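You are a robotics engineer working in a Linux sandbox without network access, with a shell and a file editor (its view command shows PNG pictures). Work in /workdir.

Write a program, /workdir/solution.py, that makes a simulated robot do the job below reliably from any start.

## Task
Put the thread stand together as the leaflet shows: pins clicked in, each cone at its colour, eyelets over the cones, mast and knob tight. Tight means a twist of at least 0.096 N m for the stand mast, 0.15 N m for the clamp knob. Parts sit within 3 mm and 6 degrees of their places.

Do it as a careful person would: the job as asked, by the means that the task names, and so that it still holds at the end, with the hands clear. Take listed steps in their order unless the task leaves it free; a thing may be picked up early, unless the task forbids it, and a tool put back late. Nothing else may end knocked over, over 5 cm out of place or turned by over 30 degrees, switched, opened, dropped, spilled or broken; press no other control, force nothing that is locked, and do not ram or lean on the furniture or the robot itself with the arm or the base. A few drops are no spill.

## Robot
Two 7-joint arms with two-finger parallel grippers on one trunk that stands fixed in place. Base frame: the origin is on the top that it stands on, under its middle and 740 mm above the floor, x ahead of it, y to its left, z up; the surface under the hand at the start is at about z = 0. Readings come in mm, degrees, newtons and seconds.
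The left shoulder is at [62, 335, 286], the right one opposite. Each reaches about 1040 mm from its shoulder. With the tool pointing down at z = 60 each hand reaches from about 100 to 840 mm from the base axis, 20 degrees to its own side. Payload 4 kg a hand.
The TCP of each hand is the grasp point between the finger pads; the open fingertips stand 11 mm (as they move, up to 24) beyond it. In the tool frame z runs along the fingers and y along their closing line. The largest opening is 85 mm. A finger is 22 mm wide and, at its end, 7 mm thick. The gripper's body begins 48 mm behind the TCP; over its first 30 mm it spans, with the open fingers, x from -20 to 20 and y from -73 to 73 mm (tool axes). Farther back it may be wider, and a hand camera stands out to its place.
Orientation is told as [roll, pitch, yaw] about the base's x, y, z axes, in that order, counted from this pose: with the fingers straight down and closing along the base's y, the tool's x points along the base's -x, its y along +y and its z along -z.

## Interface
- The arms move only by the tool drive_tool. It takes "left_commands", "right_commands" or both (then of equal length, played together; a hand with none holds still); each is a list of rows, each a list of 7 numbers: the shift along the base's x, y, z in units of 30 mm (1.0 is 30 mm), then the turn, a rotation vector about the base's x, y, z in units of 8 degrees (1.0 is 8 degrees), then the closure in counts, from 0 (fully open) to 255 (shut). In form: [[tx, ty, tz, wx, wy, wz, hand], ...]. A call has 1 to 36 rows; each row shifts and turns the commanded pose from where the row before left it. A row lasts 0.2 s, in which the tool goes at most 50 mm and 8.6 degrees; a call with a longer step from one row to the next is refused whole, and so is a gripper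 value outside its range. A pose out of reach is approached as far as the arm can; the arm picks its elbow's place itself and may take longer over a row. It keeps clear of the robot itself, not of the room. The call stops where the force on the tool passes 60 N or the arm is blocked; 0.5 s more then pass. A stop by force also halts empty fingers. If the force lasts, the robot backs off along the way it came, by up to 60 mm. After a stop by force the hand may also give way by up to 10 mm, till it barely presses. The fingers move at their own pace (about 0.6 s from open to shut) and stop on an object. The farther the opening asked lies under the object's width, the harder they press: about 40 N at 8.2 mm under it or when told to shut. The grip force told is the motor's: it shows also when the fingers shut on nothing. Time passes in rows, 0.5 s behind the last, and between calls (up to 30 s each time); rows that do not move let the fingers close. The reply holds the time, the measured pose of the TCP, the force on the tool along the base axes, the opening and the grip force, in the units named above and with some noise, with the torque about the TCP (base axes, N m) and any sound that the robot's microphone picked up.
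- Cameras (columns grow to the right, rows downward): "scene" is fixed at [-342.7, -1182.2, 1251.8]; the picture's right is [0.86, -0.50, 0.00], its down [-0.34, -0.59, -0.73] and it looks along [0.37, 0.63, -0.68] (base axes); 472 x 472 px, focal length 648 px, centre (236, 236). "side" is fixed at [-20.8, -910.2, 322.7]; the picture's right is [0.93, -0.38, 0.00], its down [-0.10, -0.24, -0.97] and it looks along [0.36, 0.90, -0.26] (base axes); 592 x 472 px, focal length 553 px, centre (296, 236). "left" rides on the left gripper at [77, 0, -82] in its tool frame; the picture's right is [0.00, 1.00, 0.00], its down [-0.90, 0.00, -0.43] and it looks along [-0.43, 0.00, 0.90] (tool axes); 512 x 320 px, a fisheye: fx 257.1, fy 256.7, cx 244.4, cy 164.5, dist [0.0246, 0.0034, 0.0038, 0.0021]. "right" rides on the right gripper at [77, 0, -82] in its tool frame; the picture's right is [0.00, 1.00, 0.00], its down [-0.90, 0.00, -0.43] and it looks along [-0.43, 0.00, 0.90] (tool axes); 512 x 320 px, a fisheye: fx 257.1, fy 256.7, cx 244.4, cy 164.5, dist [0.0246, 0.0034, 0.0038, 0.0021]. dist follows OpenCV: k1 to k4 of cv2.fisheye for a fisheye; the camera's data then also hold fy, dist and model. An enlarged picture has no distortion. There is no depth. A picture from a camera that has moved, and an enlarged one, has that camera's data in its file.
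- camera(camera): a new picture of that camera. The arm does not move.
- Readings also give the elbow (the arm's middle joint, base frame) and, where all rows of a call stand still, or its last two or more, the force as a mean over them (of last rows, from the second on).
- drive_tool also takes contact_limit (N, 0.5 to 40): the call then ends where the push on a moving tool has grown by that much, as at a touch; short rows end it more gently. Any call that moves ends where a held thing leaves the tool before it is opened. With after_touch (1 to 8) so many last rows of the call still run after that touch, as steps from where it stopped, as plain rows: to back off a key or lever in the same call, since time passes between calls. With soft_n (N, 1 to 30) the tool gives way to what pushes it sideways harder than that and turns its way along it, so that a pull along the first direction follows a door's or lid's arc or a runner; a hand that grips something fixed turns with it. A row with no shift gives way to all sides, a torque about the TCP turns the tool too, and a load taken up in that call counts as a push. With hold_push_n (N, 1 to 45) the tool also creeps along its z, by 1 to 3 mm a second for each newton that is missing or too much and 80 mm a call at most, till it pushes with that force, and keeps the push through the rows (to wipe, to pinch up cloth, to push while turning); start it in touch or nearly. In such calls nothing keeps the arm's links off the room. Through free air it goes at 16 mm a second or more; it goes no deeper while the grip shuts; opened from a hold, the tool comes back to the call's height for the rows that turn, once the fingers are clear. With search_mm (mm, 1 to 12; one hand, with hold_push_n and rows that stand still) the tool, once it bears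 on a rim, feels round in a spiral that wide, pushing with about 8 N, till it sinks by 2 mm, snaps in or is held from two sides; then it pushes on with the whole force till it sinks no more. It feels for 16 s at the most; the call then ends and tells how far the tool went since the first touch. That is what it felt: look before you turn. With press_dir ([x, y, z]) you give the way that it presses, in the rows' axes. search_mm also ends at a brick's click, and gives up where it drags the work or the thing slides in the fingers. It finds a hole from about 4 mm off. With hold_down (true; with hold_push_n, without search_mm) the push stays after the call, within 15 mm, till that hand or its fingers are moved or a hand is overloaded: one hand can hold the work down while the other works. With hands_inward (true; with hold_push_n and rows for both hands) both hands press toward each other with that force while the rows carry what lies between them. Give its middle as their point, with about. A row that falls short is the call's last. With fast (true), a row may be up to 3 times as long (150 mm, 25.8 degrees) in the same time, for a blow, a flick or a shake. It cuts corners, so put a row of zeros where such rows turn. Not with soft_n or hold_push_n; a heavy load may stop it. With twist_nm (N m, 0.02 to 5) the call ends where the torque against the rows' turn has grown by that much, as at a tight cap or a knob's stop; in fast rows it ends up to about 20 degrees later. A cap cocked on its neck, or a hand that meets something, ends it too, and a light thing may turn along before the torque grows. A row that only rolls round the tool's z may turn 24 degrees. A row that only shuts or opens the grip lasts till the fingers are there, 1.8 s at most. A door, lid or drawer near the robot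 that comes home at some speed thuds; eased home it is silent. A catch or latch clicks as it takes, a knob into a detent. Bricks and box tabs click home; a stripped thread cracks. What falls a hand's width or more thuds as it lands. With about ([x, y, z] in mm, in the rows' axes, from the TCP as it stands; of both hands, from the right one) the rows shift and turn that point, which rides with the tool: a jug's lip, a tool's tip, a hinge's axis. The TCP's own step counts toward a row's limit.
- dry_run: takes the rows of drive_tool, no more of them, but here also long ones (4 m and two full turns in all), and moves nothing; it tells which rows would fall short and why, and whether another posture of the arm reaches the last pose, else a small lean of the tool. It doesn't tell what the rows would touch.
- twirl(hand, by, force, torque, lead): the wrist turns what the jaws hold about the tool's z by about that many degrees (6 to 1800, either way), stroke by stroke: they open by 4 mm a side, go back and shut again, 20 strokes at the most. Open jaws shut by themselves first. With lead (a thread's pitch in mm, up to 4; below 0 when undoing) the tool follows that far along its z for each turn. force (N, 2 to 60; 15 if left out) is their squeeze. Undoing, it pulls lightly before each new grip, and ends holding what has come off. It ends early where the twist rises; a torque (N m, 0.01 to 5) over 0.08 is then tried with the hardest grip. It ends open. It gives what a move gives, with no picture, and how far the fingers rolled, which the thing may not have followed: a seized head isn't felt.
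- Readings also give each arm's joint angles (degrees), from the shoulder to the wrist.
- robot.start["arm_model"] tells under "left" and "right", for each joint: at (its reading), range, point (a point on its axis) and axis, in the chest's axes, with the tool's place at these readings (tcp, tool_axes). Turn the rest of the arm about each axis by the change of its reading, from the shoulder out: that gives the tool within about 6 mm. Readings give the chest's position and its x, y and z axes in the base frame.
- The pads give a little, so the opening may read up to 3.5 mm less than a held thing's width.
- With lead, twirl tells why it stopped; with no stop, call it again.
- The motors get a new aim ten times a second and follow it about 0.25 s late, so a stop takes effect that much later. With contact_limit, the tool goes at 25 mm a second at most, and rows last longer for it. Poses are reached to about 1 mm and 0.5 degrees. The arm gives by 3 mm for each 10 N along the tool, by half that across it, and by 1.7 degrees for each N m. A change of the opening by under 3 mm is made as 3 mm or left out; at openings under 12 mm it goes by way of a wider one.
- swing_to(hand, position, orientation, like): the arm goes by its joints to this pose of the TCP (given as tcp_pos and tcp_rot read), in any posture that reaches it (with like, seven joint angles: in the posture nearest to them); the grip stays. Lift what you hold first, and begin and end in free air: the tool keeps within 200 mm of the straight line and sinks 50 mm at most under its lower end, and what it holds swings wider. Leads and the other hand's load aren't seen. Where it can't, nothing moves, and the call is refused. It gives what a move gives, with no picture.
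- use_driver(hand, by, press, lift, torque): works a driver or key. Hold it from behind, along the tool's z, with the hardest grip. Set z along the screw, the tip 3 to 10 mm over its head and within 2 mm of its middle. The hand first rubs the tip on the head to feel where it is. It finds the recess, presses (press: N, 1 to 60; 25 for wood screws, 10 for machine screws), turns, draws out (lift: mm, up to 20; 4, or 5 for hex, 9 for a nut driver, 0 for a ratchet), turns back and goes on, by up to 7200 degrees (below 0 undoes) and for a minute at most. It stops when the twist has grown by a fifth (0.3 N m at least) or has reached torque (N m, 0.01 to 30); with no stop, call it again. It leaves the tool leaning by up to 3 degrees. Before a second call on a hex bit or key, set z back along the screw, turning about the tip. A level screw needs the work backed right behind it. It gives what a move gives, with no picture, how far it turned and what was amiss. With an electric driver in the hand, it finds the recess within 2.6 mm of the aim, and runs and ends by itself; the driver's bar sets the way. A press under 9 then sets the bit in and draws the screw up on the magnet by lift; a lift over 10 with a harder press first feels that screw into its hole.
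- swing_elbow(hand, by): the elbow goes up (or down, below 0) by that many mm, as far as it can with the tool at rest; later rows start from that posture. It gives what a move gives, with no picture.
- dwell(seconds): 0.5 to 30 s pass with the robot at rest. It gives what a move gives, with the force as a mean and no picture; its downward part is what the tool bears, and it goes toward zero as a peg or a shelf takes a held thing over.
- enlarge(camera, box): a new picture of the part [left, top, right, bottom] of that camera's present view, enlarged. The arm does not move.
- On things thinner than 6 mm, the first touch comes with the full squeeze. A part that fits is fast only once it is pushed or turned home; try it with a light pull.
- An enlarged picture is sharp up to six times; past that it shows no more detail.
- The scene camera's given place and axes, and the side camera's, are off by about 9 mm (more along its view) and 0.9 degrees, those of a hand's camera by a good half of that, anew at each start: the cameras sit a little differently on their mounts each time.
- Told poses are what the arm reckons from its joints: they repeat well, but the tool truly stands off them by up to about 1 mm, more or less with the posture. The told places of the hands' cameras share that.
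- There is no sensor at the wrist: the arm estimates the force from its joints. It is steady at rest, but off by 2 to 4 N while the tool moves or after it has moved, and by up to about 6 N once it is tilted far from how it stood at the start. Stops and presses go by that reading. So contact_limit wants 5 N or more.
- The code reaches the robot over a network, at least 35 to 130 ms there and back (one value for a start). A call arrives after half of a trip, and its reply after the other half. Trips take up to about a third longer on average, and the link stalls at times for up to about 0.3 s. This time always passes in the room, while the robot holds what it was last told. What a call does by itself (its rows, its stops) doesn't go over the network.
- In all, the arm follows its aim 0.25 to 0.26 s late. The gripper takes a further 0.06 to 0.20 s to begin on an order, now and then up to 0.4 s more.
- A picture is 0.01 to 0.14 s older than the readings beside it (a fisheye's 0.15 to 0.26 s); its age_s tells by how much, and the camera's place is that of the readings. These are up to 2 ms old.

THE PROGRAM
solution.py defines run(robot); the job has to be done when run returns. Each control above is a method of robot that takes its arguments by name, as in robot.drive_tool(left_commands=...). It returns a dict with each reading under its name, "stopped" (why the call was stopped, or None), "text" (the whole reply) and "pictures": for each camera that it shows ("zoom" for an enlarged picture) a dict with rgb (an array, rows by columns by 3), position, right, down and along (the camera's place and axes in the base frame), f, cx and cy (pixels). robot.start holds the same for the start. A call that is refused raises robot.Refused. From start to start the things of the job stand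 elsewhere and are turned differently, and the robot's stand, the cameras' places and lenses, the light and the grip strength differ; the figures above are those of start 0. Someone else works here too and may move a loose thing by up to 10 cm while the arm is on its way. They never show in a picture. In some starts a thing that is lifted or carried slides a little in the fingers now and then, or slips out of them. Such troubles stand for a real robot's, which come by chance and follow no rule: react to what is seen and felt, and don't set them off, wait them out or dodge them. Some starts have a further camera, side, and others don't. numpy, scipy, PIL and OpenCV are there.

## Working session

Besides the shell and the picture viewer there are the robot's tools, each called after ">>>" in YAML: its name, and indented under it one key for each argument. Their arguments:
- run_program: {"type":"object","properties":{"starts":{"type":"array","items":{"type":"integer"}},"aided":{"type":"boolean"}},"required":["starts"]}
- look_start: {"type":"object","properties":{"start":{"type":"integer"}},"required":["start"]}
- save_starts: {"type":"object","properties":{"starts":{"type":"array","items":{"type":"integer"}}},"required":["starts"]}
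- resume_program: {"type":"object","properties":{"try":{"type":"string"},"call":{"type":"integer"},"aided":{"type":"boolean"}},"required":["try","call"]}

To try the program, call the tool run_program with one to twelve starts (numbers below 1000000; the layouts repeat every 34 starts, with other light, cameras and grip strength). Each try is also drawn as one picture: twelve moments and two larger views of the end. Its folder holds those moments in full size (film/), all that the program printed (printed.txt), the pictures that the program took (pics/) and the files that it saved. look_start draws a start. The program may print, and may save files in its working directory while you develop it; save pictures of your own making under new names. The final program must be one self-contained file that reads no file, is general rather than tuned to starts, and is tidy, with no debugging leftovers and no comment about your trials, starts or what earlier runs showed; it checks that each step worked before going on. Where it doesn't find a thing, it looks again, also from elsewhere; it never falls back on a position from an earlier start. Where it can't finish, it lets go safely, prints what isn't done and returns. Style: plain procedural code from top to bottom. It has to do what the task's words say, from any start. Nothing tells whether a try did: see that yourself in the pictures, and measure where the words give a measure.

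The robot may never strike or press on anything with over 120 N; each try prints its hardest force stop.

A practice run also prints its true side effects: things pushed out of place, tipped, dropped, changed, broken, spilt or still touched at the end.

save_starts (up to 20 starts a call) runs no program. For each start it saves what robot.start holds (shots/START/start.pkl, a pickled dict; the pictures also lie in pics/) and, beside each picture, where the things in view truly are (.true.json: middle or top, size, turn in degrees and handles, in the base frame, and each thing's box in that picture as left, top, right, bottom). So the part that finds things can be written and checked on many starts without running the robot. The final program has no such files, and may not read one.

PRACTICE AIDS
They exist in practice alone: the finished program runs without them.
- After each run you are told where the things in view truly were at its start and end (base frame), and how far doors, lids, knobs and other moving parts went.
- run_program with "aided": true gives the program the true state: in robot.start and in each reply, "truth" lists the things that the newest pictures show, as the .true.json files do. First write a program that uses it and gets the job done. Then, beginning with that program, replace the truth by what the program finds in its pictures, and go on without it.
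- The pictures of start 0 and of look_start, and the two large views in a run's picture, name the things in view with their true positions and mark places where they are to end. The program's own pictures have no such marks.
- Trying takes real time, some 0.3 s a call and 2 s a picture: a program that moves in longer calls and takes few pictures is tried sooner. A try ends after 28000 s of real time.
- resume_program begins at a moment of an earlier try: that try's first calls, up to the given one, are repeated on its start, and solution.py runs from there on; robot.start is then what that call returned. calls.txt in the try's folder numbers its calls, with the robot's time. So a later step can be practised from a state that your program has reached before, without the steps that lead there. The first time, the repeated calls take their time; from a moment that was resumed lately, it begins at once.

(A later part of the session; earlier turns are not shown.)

```bash
cd /workdir; ls src; wc -l src/*.py
```

```text
00_head.py
10_motion.py
20_camera.py
30_fit.py
35_shapes.py
40_calibrate.py
45_table.py
50_space.py
55_moves.py
60_search.py
65_grip.py
68_plan.py
70_handle.py
80_steps.py
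    61 src/00_head.py
   119 src/10_motion.py
    54 src/20_camera.py
   190 src/30_fit.py
   110 src/35_shapes.py
    31 src/40_calibrate.py
   212 src/45_table.py
   257 src/50_space.py
   113 src/55_moves.py
   276 src/60_search.py
    69 src/65_grip.py
   182 src/68_plan.py
   205 src/70_handle.py
   331 src/80_steps.py
  2210 total
```

View /workdir/tmp/n.png

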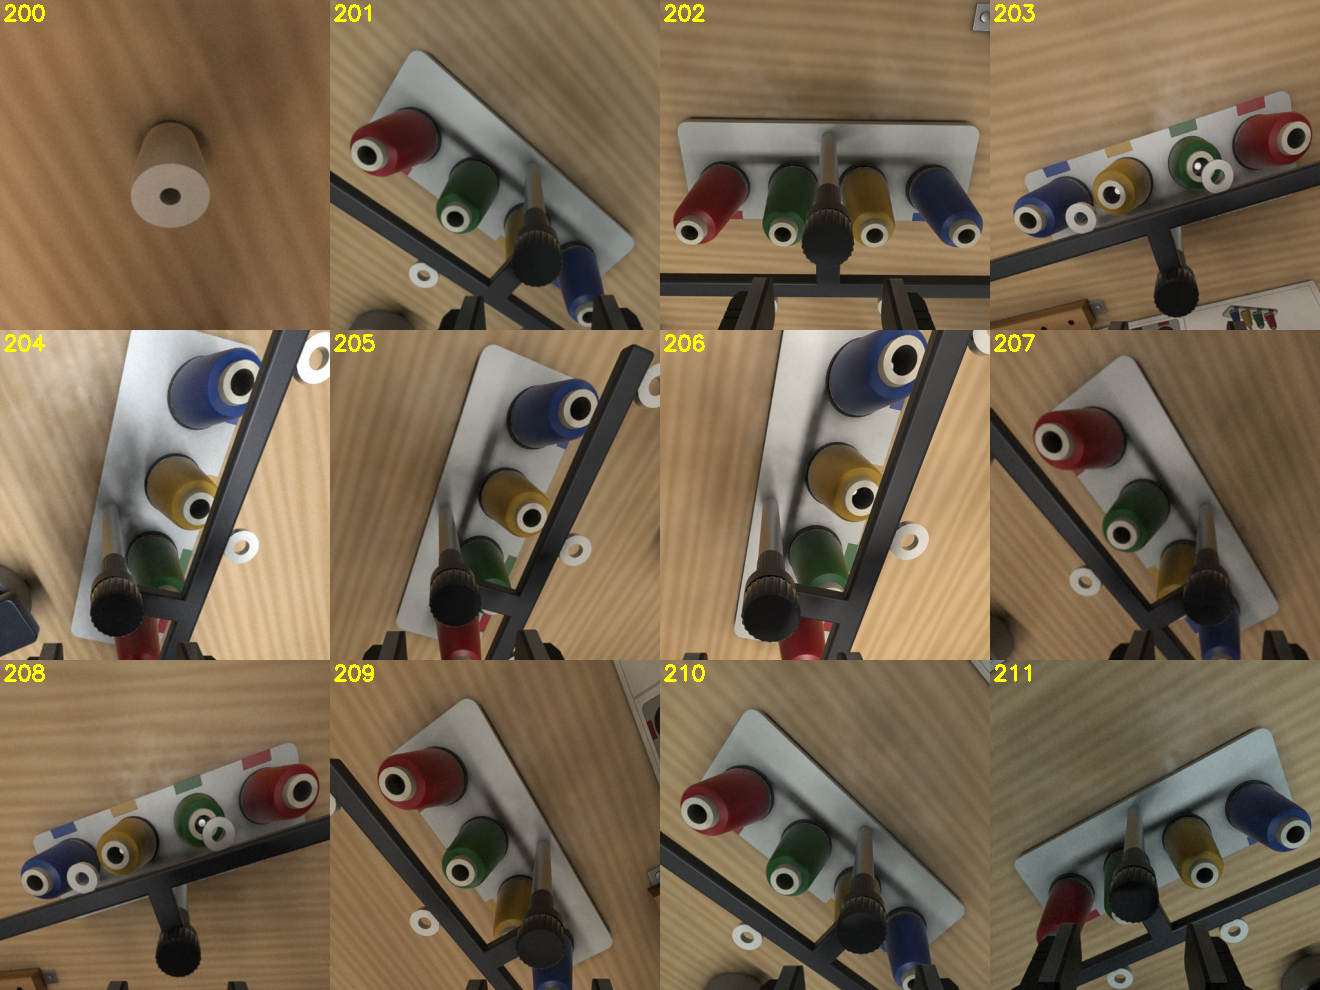

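>>> save_starts:
  starts: [5]

```text
shots/5: start.pkl, pics/000_scene.true.json, pics/000_right.true.json, pics/000_left.true.json, pics/000_side.true.json
```

```bash
cd /workdir && cat src/*.py | diff - solution.py | head -5; diff -r src src_ctx17c && echo same; ls runs/060_start200 runs/060_start200/film | head -40; ls runs/060_start200/pics | wc -l; tail -5 runs/060_start200/calls.txt | cut -c1-200; grep -n "open(\|pickle\|imwrite\|truth" solution.py | head
```

```text
same
runs/060_start200:
calls.txt
film
film.png
pics
printed.txt
solution.py

runs/060_start200/film:
00_0s.png
01_111s.png
02_244s.png
03_635s.png
04_972s.png
05_1497s.png
06_2087s.png
07_3082s.png
08_3600s.png
09_4447s.png
10_5220s.png
11_6424s.png
1250
2465 6420.4 s drive_tool
2466 6420.5 s dry_run
2467 6422.3 s drive_tool
2468 6422.4 s dry_run
2469 6424.2 s drive_tool
```

```bash
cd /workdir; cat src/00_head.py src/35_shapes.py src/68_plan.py
```

```text
"""Put the thread stand together as its leaflet shows.

Both hand cameras survey the table and are calibrated on the stand's base. Then the leaflet's steps are done in their
order: pins, felt pads, inserts, cones, mast, guide bar, knob. Each part is measured before it is taken and again in the
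hand, and each step is checked. A part that was moved or dropped is sought anew and, if need be, stood up again.

Lengths are in mm and angles in degrees. A pose is a pair of a place and a matrix of axes. All that is known is kept in
the dictionary `job`; a thing in it has a kind, a pose, and what it is on (the table, the rack, the stand, a hand, or
None while it is lost)."""

import contextlib
import heapq
import itertools
import math

import cv2
import numpy as np
from scipy.optimize import least_squares
from scipy.spatial import cKDTree
from scipy.spatial.transform import Rotation

# The robot
HANDS = ("left", "right")
DOWN = np.diag([-1.0, 1.0, -1.0])
UP = np.array([0.0, 0.0, 1.0])
UPPER_ARM, FOREARM, WRIST = 421.0, 314.0, 309.5
POST_PLATE, POLE = {"box": ([-108, -30, 82], [78, 30, 112])}, np.array([[15.0, 0.0, 110.0], [-215.0, 0.0, 900.0]])
TABLE_REACH = ((-200.0, -720.0), (940.0, 720.0))
REST = 4
WIDE, SLACK_GRIP = 85.2, 0.6

# The stand and the rack, each in its own frame
SEATS = (-120.0, -40.0, 40.0, 120.0)
COLOURS = ("red", "green", "yellow", "blue")
BASE_TOP, PIN_TOP, CATCH = 20.0, 105.0, 3.5
RACK_PINS, RACK_MAST = (0.0, 45.0, 90.0, 135.0), 195.0
RACK_WOOD, BASE_BLOCK = {"profile": [(20, 0), (20, 32)]}, {"box": ([-163, -44, 0], [163, 72, 19])}
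RODS = ("pin", "mast")
SCREWS = {"mast": {"thread": 4.6, "lead": 1.25, "torque": 0.15}, "knob": {"thread": 5.3, "lead": 1.0, "torque": 0.23}}

# Seeing
CELL = 4.0
FOUND = 0.4
ON_TABLE, TURNING_ON_TABLE = np.eye(6)[[0, 1]], np.eye(6)[[0, 1, 5]]

# Handling. A part is pinched at a height (contact, or one of lying) and a distance aside of its axis, with the
# fingertips some depth below. It goes onto a ring of some radius at the height entry, and is in after the dip.
HOVER, LIFT = 3.5, 95.0
FORK = 12.8
PAD_OPENING = 53.0
PAD_AIMS = [(0.0, 0.0, 0.0), (0.0, 0.0, 0.0), (0.0, 0.8, 0.0), (0.0, -0.8, 0.0), (0.8, 0.0, 0.0), (-0.8, 0.0, 0.0)]
GRIP_FIELDS = ("contact", "depth", "aside", "lying", "width", "open", "lean", "entry", "ring", "dip")
GRIPS = {
    "pin": (82.0, 18.5, 0.0, (16.0, 30.0, 44.0, 56.0, 70.0, 84.0), 8.0, 28.0, 15.0, BASE_TOP, 4.5, 8.0),
    "pad": (6.5, 5.8, 0.0, (4.5,), 43.0, 74.0, 40.0, PIN_TOP, 3.0, 6.5),
    "insert": (12.0, 6.0, 0.0, (10.0,), 34.0, 54.0, 40.0, PIN_TOP, 3.0, 8.0),
    "cone": (58.0, 6.0, 0.0, (42.0, 56.0), 46.8, 68.0, 40.0, PIN_TOP, None, 8.0),
    "mast": (180.0, 22.4, 0.0, (70.0, 110.0, 145.0, 180.0), 16.0, 36.0, 0.0, 34.0, 3.0, 7.0),
    "bar": (6.0, 4.5, -24.3, (5.0,), 14.0, 36.0, 30.0, 242.0, 2.1, 8.0),
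    "knob": (10.0, 6.5, 0.0, (8.0,), 25.6, 48.0, 0.0, 242.0, 2.1, 5.0),
}


# The shapes of the things

def base_edges():
    edges = [line([-152, y, 20], [152, y, 20], 5) for y in (-44, 72)]
    edges += [line([x, -31, 20], [x, 59, 20], 4) for x in (-165, 165)]
    edges += [circle([x, y, 20], 13, 6, start, 90)
              for x, y, start in ((152, 59, 0), (-152, 59, 90), (-152, -31, 180), (152, -31, 270))]
    for x in SEATS:
        edges += [circle([x, 0, 20], 4.5, 32), line([x - 15, -33, 20], [x + 15, -33, 20], 2)]
        edges += [line([x + side, -34, 20], [x + side, -43, 20], 1.5) for side in (-16, 16)]
    return np.vstack(edges)


def bar_edges():
    """The guide bar's top edges, about the hub's axis."""
    edges = [circle([0, 0, 9.7], 3.4, 32), circle([0, 0, 9.7], 13, 40, -55, 290)]
    for side in (-1, 1):
        edges += [line([7 * side, -36, 9.7], [7 * side, -13, 9.7], 2),
                  line([9 * side, -37.7, 9.7], [128 * side, -37.7, 9.7], 5),
                  line([0, -47.8, 9.7], [28 * side, -47.8, 9.7], 4),
                  line([52 * side, -47.8, 9.7], [108 * side, -47.8, 9.7], 5)]
    for x in SEATS:
        edges += [circle([x, -56, 8], 8.5, 28, 120, 300), circle([x, -56, 8], 3.5, 20)]
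    return np.vstack(edges)


def frame_edges(corners, spacing):
    return np.vstack([line(a, b, spacing) for a, b in zip(corners, corners[1:] + corners[:1])])


def box_points(low, high, spacing=8.0):
    levels = [np.linspace(a, b, 1 + math.ceil((b - a) / spacing)) for a, b in zip(low, high)]
    return np.stack(np.meshgrid(*levels), axis=-1).reshape(-1, 3)


def ring(radius, height, count=12):
    return circle([0, 0, height], radius, count)[:, :3]


def turned_part(profile, rings, patches=(), tilts=()):
    """A part made by turning a profile of (radius, height) pairs about its upright axis, and the tilts it can rest at."""
    radii, heights = np.array(profile, float).T
    levels = np.linspace(heights[0], heights[-1], 2 + int(heights[-1] / 8))
    solid = [ring(r, z, 4 + 2 * int(0.35 * r)) for r, z in zip(np.interp(levels, heights, radii), levels)]
    solid += [ring(radii[-1] / 2, heights[-1], 6), ring(radii[0] / 3, 0, 6), heights[-1] * UP]
    return {"round": True, "profile": profile, "rings": rings, "patches": patches, "tilts": tilts, "solid": np.vstack(solid),
            "blocks": np.array([[0, 0, 0, 0, 0, heights[-1], radii.max()]])}


def boxy_part(edges, boxes, patches):
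    return {"edges": edges, "patches": patches, "tilts": (0,), "solid": np.vstack([box_points(*box) for box in boxes]),
            "blocks": np.array([[*low, *high, 0.0] for low, high in boxes])}


def leaning(points):
    """Points on the leaflet's easel, given as if it stood upright."""
    return points + 0.6 * points[:, 2:] * [0, 1, 0]


def thread_cone(colour):
    profile = [(27, 0), (27.3, 8), (20.4, 92), (12.4, 98.5), (11.8, 108)]
    patches = [(colour, ring(14, 20)), (colour, ring(12, 50)), (colour, ring(8, 80)), ("wood", ring(38, 0))]
    return turned_part(profile, [(11.8, 108), (7.4, 108)], patches, (0, 95, 80))


def steel_rod(profile, rings, head, tilts):
    """A polished rod. Standing on the table it mirrors the wood, so that only its head shows its own colour."""
    shaft = line([0, 0, 4], [0, 0, 0.93 * profile[-1][1]], profile[-1][1] / 14)[:, :3]
    return dict(turned_part(profile, rings, head + [("wood", ring(16, 0))], tilts), fallen=[("grey", shaft), ("dark", shaft)])


SHAPES = {
    "base": boxy_part(base_edges(), [([-165, -44, 12], [165, 72, 20]), ([-4, 52, 20], [4, 60, 34])],
                      [("white", box_points([-150, -20, 20], [150, 60, 20], 40)),
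                       ("wood", frame_edges([[-177, -56, 0], [177, -56, 0], [177, 84, 0], [-177, 84, 0]], 25)[:, :3]),
                       ("coloured", np.vstack([box_points([x - 8, -38, 20], [x + 8, -38, 20]) for x in SEATS]))]),
    "leaflet": {"edges": frame_edges([[-219, 2, 3], [219, 2, 3], [219, 153, 255], [-219, 153, 255]], 8),
                "solid": np.vstack([leaning(box_points([-219, 0, 0], [219, 0, 255], 10)),
                                    box_points([-215, 20, 4], [215, 200, 4], 15),
                                    box_points([-130, 170, 0], [130, 170, 240], 20)]),
                "patches": [("grey", leaning(box_points([-205, 0, 15], [205, 0, 15], 30))),
                            ("grey", leaning(box_points([-205, 0, 80], [205, 0, 240], 85))),
                            ("wood", box_points([-205, -12, 0], [205, -12, 0], 30)),
                            ("wood", box_points([-232, 0, 0], [-232, 60, 0], 20)),
                            ("wood", box_points([232, 0, 0], [232, 60, 0], 20))]},
    "rack": boxy_part(frame_edges([[-25, -20, 30], [225, -20, 30], [225, 20, 30], [-25, 20, 30]], 4),
                      [([-25, -20, 0], [225, 20, 30]), ([-50, -12, 0], [250, 12, 5])],
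                      [("rack", box_points([-15, -11, 30], [215, 11, 30], 22)),
                       ("wood", box_points([-15, -32, 0], [215, 32, 0], 64)),
                       ("dark", np.array([[RACK_MAST, 0, 184]])), ("grey", np.array([[-37, 0, 0], [237, 0, 0]]))]),
    "bar": boxy_part(bar_edges(), [([-130, -48, 0], [130, -38, 10]), ([-7, -38, 0], [7, -13, 10]), ([-13, -13, 0], [13, 13, 10]),
                                   *(([x - 8, -64, 0], [x + 8, -48, 8]) for x in SEATS)],
                     [("dark", box_points([-120, -43, 9], [120, -43, 9], 20)), ("dark", box_points([0, -30, 9], [0, 6, 9])),
                      ("wood", np.array([[x, y, 0] for x in (-90, -70, -22, 22, 70, 90) for y in (-58, -27)]))]),
    "pad": turned_part([(28, 0), (29, 1), (29, 8), (28, 9)], [(4.5, 9), (29, 8)],
                       [("dark", ring(12, 9)), ("dark", ring(23, 9)), ("wood", ring(37, 0))], (0, 20, 38, 75)),
    "knob": turned_part([(12.8, 0), (12.8, 16.5)], [(3.2, 0)], [("dark", ring(7, 9)), ("wood", ring(21, 0))], (0, 90, 180)),
    "insert": turned_part([(17, 0), (17, 12), (12.5, 40), (9, 44)], [(4.5, 44)],
                          [("white", ring(9, 20)), ("white", ring(6, 30)), ("wood", ring(26, 0))], (0, 99, 180)),
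    "pin": steel_rod([(3, 0), (4, 1), (4, 99), (3, 100)], [(3, 100)], [("grey", np.array([[0, 0, 100]]))], (0, 90, 77, 68)),
    "mast": steel_rod([(8, 0), (8, 160), (8.35, 160.1), (8.35, 196), (8, 196.1), (8, 200), (3, 200.1), (3, 221), (2.1, 222)],
                      [(8.35, 160.1), (8.35, 196), (8, 200), (2.1, 222)],
                      [("grey", line([0, 0, 164], [0, 0, 204], 8)[:, :3])], (0, 90, 83, 97)),
    **{colour + " cone": thread_cone(colour) for colour in COLOURS},
}
SHAPES["rack"]["bears"] = [("pin", np.array([x, 0, 6.0])) for x in RACK_PINS] + [("mast", np.array([RACK_MAST, 0, 6.0]))]
for outline in SHAPES.values():
    outline.update(size=np.ptp(outline["solid"], axis=0).max(), plainness=1.0 if "round" in outline else 0.7)


# Planning how to take and place things

def grip_of(thing):
    return dict(zip(GRIP_FIELDS, GRIPS[thing["kind"].split()[-1]]))


def height_of(thing):
    return SHAPES[thing["kind"]]["blocks"][:, 5].max()


def held_as(thing, tool):
    """A resting thing's pose in the tool's frame. A pin's ends are alike: the one nearer the hand counts as its top."""
    grip = relative(tool, thing["pose"])
    return joined(grip, (100.0 * UP, turn([180, 0, 0]))) if thing["kind"] == "pin" and grip[1][2, 2] > 0.0 else grip


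def level_pitch(grip):
    """The pitch of the tool at which what it holds stands upright."""
    return heading([-grip[1][2, 2], grip[1][0, 2]])


def holding_pose(target, grip):
    """The tool's pose that brings a thing, held at the grip's pose in the tool's frame, to the target."""
    axes = target[1] @ grip[1].T
    return target[0] - axes @ grip[0], axes


def grasp_pose(point, depth, width, yaw, pitch):
    """The tool's pose that pinches a point with the fingertips some depth under it. Leaning, it uses their low corner."""
    axes, lean = tool_axes(yaw, pitch), math.radians(abs(pitch))
    inward = min(11.0, depth / max(2.0 * math.sin(lean), 1e-6))
    contact = [-np.sign(pitch) * (11.0 - inward), 0.0, fingertip(width) - (depth - inward * math.sin(lean)) / math.cos(lean)]
    return point - axes @ contact, axes


def pick_options(job, thing, pitch):
    """Ways to take a thing, in groups that hold it alike, each with the floor under the fingers.

    A way is the tool's pose in the grip, lifted, and on the approach."""
    grip, shape, pose = grip_of(thing), SHAPES[thing["kind"]], pose_of(job, thing)
    standing, bearing = pose[1][2, 2] > 0.8, heading(pose[1][:, 2 if "round" in shape else 1])
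    all_round = "round" in shape and abs(pose[1][2, 2]) > 0.99
    yaw_groups = [np.arange(0.0, 360.0, 15.0)] if all_round else [[bearing], [bearing + 180.0]]
    solid, groups = solid_of(job, thing), []
    for contact, yaws in itertools.product([grip["contact"]] if standing else grip["lying"], yaw_groups):
        point = out_of(pose, np.array([0.0, grip["aside"], contact]))
        floor = floor_under(job, point)
        if standing:
            depth = min(grip["depth"], point[2] - floor - 0.5)
        else:
            depth = min(22.0, point[2] - floor - 0.5 - 1.5 * (grip["width"] > 40.0))
        grasps = [grasp_pose(point, depth, grip["width"], yaw, pitch) for yaw in yaws]
        if depth > 2.0 and gap_to_blocks(hand_blocks(grip["open"]), into(grasps[0], solid)) > 2.0:
            ways = [[grasp, shifted(grasp, LIFT * UP)] + [shifted(grasp, 32 * UP - back * grasp[1][:, 2]) for back in (0, 35, 70)]
                    for grasp in grasps]
            groups.append((floor, ways))
    return groups


def shortfall(thing, grip, seat):
    """How far above its seat a thing must be let go, so that the pin through it does not meet the hand."""
    pin = SHAPES["pin"]["solid"] + [0, 0, 5.0 - seat[2]] if grip_of(thing)["entry"] == PIN_TOP else np.zeros((0, 3))
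    return next(short for short in range(200) if gap_to_blocks(hand_blocks(85.0), out_of(grip, pin - short * UP)) > 3.0)


def seat_options(job, thing, grip, seat):
    """Ways to seat a held thing: for each the tool's pose as it lets go, as the thing enters, and above the whole stand."""
    target, entry = joined(job["base"]["pose"], upright(*seat)), grip_of(thing)["entry"]
    above = max(entry, *(part["pose"][0][2] + height_of(part) for part in seated(job) + [job["base"]]))
    rises = (shortfall(thing, grip, seat), entry - seat[2] + HOVER, above - seat[2] + 35.0)
    yaws = np.arange(0.0, 360.0, 15.0) if "round" in SHAPES[thing["kind"]] else [0.0]
    poses = [holding_pose((target[0], turn([0, 0, yaw]) @ target[1]), grip) for yaw in yaws]
    return [[shifted(pose, rise * UP) for rise in rises] for pose in poses]


def can_erect(job, hand, thing, points):
    """Whether the hand gets to a lying thing while it leans toward the thing's top, so that it can turn it upright."""
    ways = [way for pitch in (-42.0, 42.0) for _, group in pick_options(job, thing, pitch) for way in group]
    opening = grip_of(thing)["open"] + 4.0
    return any(abs(level_pitch(held_as(thing, way[0]))) < 62.0 and min(posture(job, hand, pose)[2] for pose in way) > 25.0
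               and clearance(job, way[-1], opening, points) > 15.0 and clearance(job, way[0], opening, points) > 8.0
               for way in ways)


def table_options(job, hand, thing, grip, pitch):
    """Ways to put a held thing down on a free spot, not one of its last: for each the tool's pose there and above."""
    points, options = obstacles(job, [thing]), []
    taken = cKDTree(np.vstack([points, *thing.get("spots", [])[-3:]])[:, :2])
    for radius in (340.0, 420.0, 500.0, 580.0, 660.0):
        spots = np.array([from_polar(job, hand, bearing, radius, WRIST)[0] for bearing in range(-64, 65, 4)])
        margins = [level - spots @ normal - 40.0 for normal, level in job["edges"]]
        room = np.min([taken.query(spots[:, :2])[0], *margins], axis=0)
        for yaw in np.arange(0.0, 360.0, 30.0) if room.max() > 55.0 else ():
            axes = tool_axes(yaw, pitch)
            solid = out_of(grip, SHAPES[thing["kind"]]["solid"]) @ axes.T
            place = spots[room.argmax()] - np.r_[solid[:, :2].mean(axis=0), solid[:, 2].min()]
            there = dict(thing, on="table", pose=joined((place, axes), grip))
            if taken.query((solid + place)[::3, :2])[0].min() > 25.0 and (
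                    there["pose"][1][2, 2] > 0.85 or can_erect(job, hand, there, points)):
                options.append([(place, axes), (place + LIFT * UP, axes)])
    return options


def shove_options(thing, way, length):
    """Ways to push a thing along with the shut fingers: for each the tool's poses from the end back to above the start."""
    solid, options = out_of(thing["pose"], SHAPES[thing["kind"]]["solid"]), []
    low, high = solid.min(axis=0), solid.max(axis=0)
    point = np.r_[(low + high)[:2] / 2.0, max(low[2] + 1.0, (low + high)[2] / 2.0 - 10.0)]
    for yaw, aside, pitch in itertools.product((0, 90, 180, 270), (0, 6, -6, 11.5, -11.5), (0, 12, -12, 28, -28)):
        axes = tool_axes(heading(way) + yaw, pitch)
        place = point + aside * np.cross(UP, way) + 11.0 * abs(axes[2, 0]) * UP - fingertip(0.0) * axes[:, 2]
        starts = ((place - back * way, axes) for back in itertools.count(np.ptp(solid @ way) / 2.0 + 14.0, 4.0))
        start = next(pose for pose in starts if gap_to_blocks(hand_blocks(0.0), into(pose, solid)) > 5.0)
        options.append([shifted(start, shift) for shift in (*np.linspace(length * way, 0.0, 6), 40.0 * UP, 110.0 * UP)])
    return options


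def shoves(job, thing, points):
    """Directions and lengths of pushes that give a thing more room among the points, best first. It should not roll."""
    solid, taken, pushes = solid_of(job, thing), cKDTree(points), []
    axis = thing["pose"][1][:, 2]
    for way in (turn([0, 0, heading(axis) + bearing])[:, 0] for bearing in range(0, 360, 30)):
        crowding = []
        for length in np.arange(0.0, 271.0, 30.0):
            moved = solid + length * way
            gaps = np.min([taken.query(moved)[0], *(level - moved @ normal - 30.0 for normal, level in job["edges"])], axis=0)
            crowding.append(np.exp(-gaps / 25.0).mean())
            if crowding[-1] > 1.15 * crowding[0] + 0.03:
                break
            if length > 30.0 and crowding[-1] < 0.9 * crowding[0]:
                pushes.append((crowding[-1] + length / 1500.0 + 0.2 * abs(np.cross(axis, way)[2]), way, length))
    return [push[1:] for push in sorted(pushes, key=lambda push: push[0])]


def lean_cost(pitch):
    return 5.0 * (abs(pitch) > 3.0) + 0.4 * abs(pitch) + (pitch / 12.0) ** 2 + 0.15 * max(0.0, -pitch)


def plan_place(job, hand, thing, grip, seat, limit=np.inf):
    """The best way (or None) to bring a held thing to its seat or, with no seat, to the table, and the strain of that.

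    On the table it is to stand upright. A rod that was lying, or what the hand cannot turn so far, is laid down instead."""
    level, rod, opening = level_pitch(grip), thing["kind"] in RODS, grip_of(thing)["open"] - 4.0
    if seat is not None:
        cost = lean_cost(level)
        if abs(level) >= grip_of(thing)["lean"] + 4.0:
            cost += 60.0 if rod and abs(level) < 72.0 else np.inf
        points = obstacles(job, [thing, job["base"]] + seated(job, seat))
        if cost >= limit:
            return None, np.inf
        poses, more = easiest(job, hand, seat_options(job, thing, grip, seat), opening, points, BASE_TOP, limit - cost)
        return poses, cost + more if poses else np.inf
    best = (None, limit)
    for lying in (True,) if rod and abs(level) > 20.0 else (False, True):
        wanted = level - math.copysign(92.0, level) * lying
        for pitch in np.unique(np.clip(wanted * np.linspace(0.0, 1.0, 7), -45.0, 55.0))[::-1 if wanted > 0 else 1]:
            cost = lean_cost(pitch) + 3.0 * abs(wanted - pitch) + 200.0 * (lying and not rod)
            if cost < best[1] and abs(wanted - pitch) < 25.0:
                options = table_options(job, hand, thing, grip, pitch)
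                poses, more = easiest(job, hand, options, opening, obstacles(job, [thing]), 0.0, best[1] - cost)
                best = (poses, cost + more) if poses else best
    return best


def plan(job, thing, seat, limit=np.inf):
    """The least strain under the limit with which a thing is taken and placed, and the hand and the two ways for that."""
    best = (limit, None, None, None)
    if seat is not None and thing["kind"] not in RODS and thing["pose"][1][2, 2] < 0.97:
        return best
    points = {0.0: obstacles(job, [thing]), BASE_TOP: obstacles(job, [thing, job["base"]])}
    for pitch in sorted(np.arange(-70.0, 71.0, 5.0), key=lean_cost):
        cost = lean_cost(pitch)
        for (floor, group), hand in itertools.product(pick_options(job, thing, pitch) if cost < best[0] else [], HANDS):
            picking, more = easiest(job, hand, group, grip_of(thing)["open"], points[floor], floor, best[0] - cost)
            if not picking:
                continue
            placing, last = plan_place(job, hand, thing, held_as(thing, picking[0]), seat, best[0] - cost - more)
            if placing:
                best = (cost + more + last, hand, picking, placing)
    return best
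```

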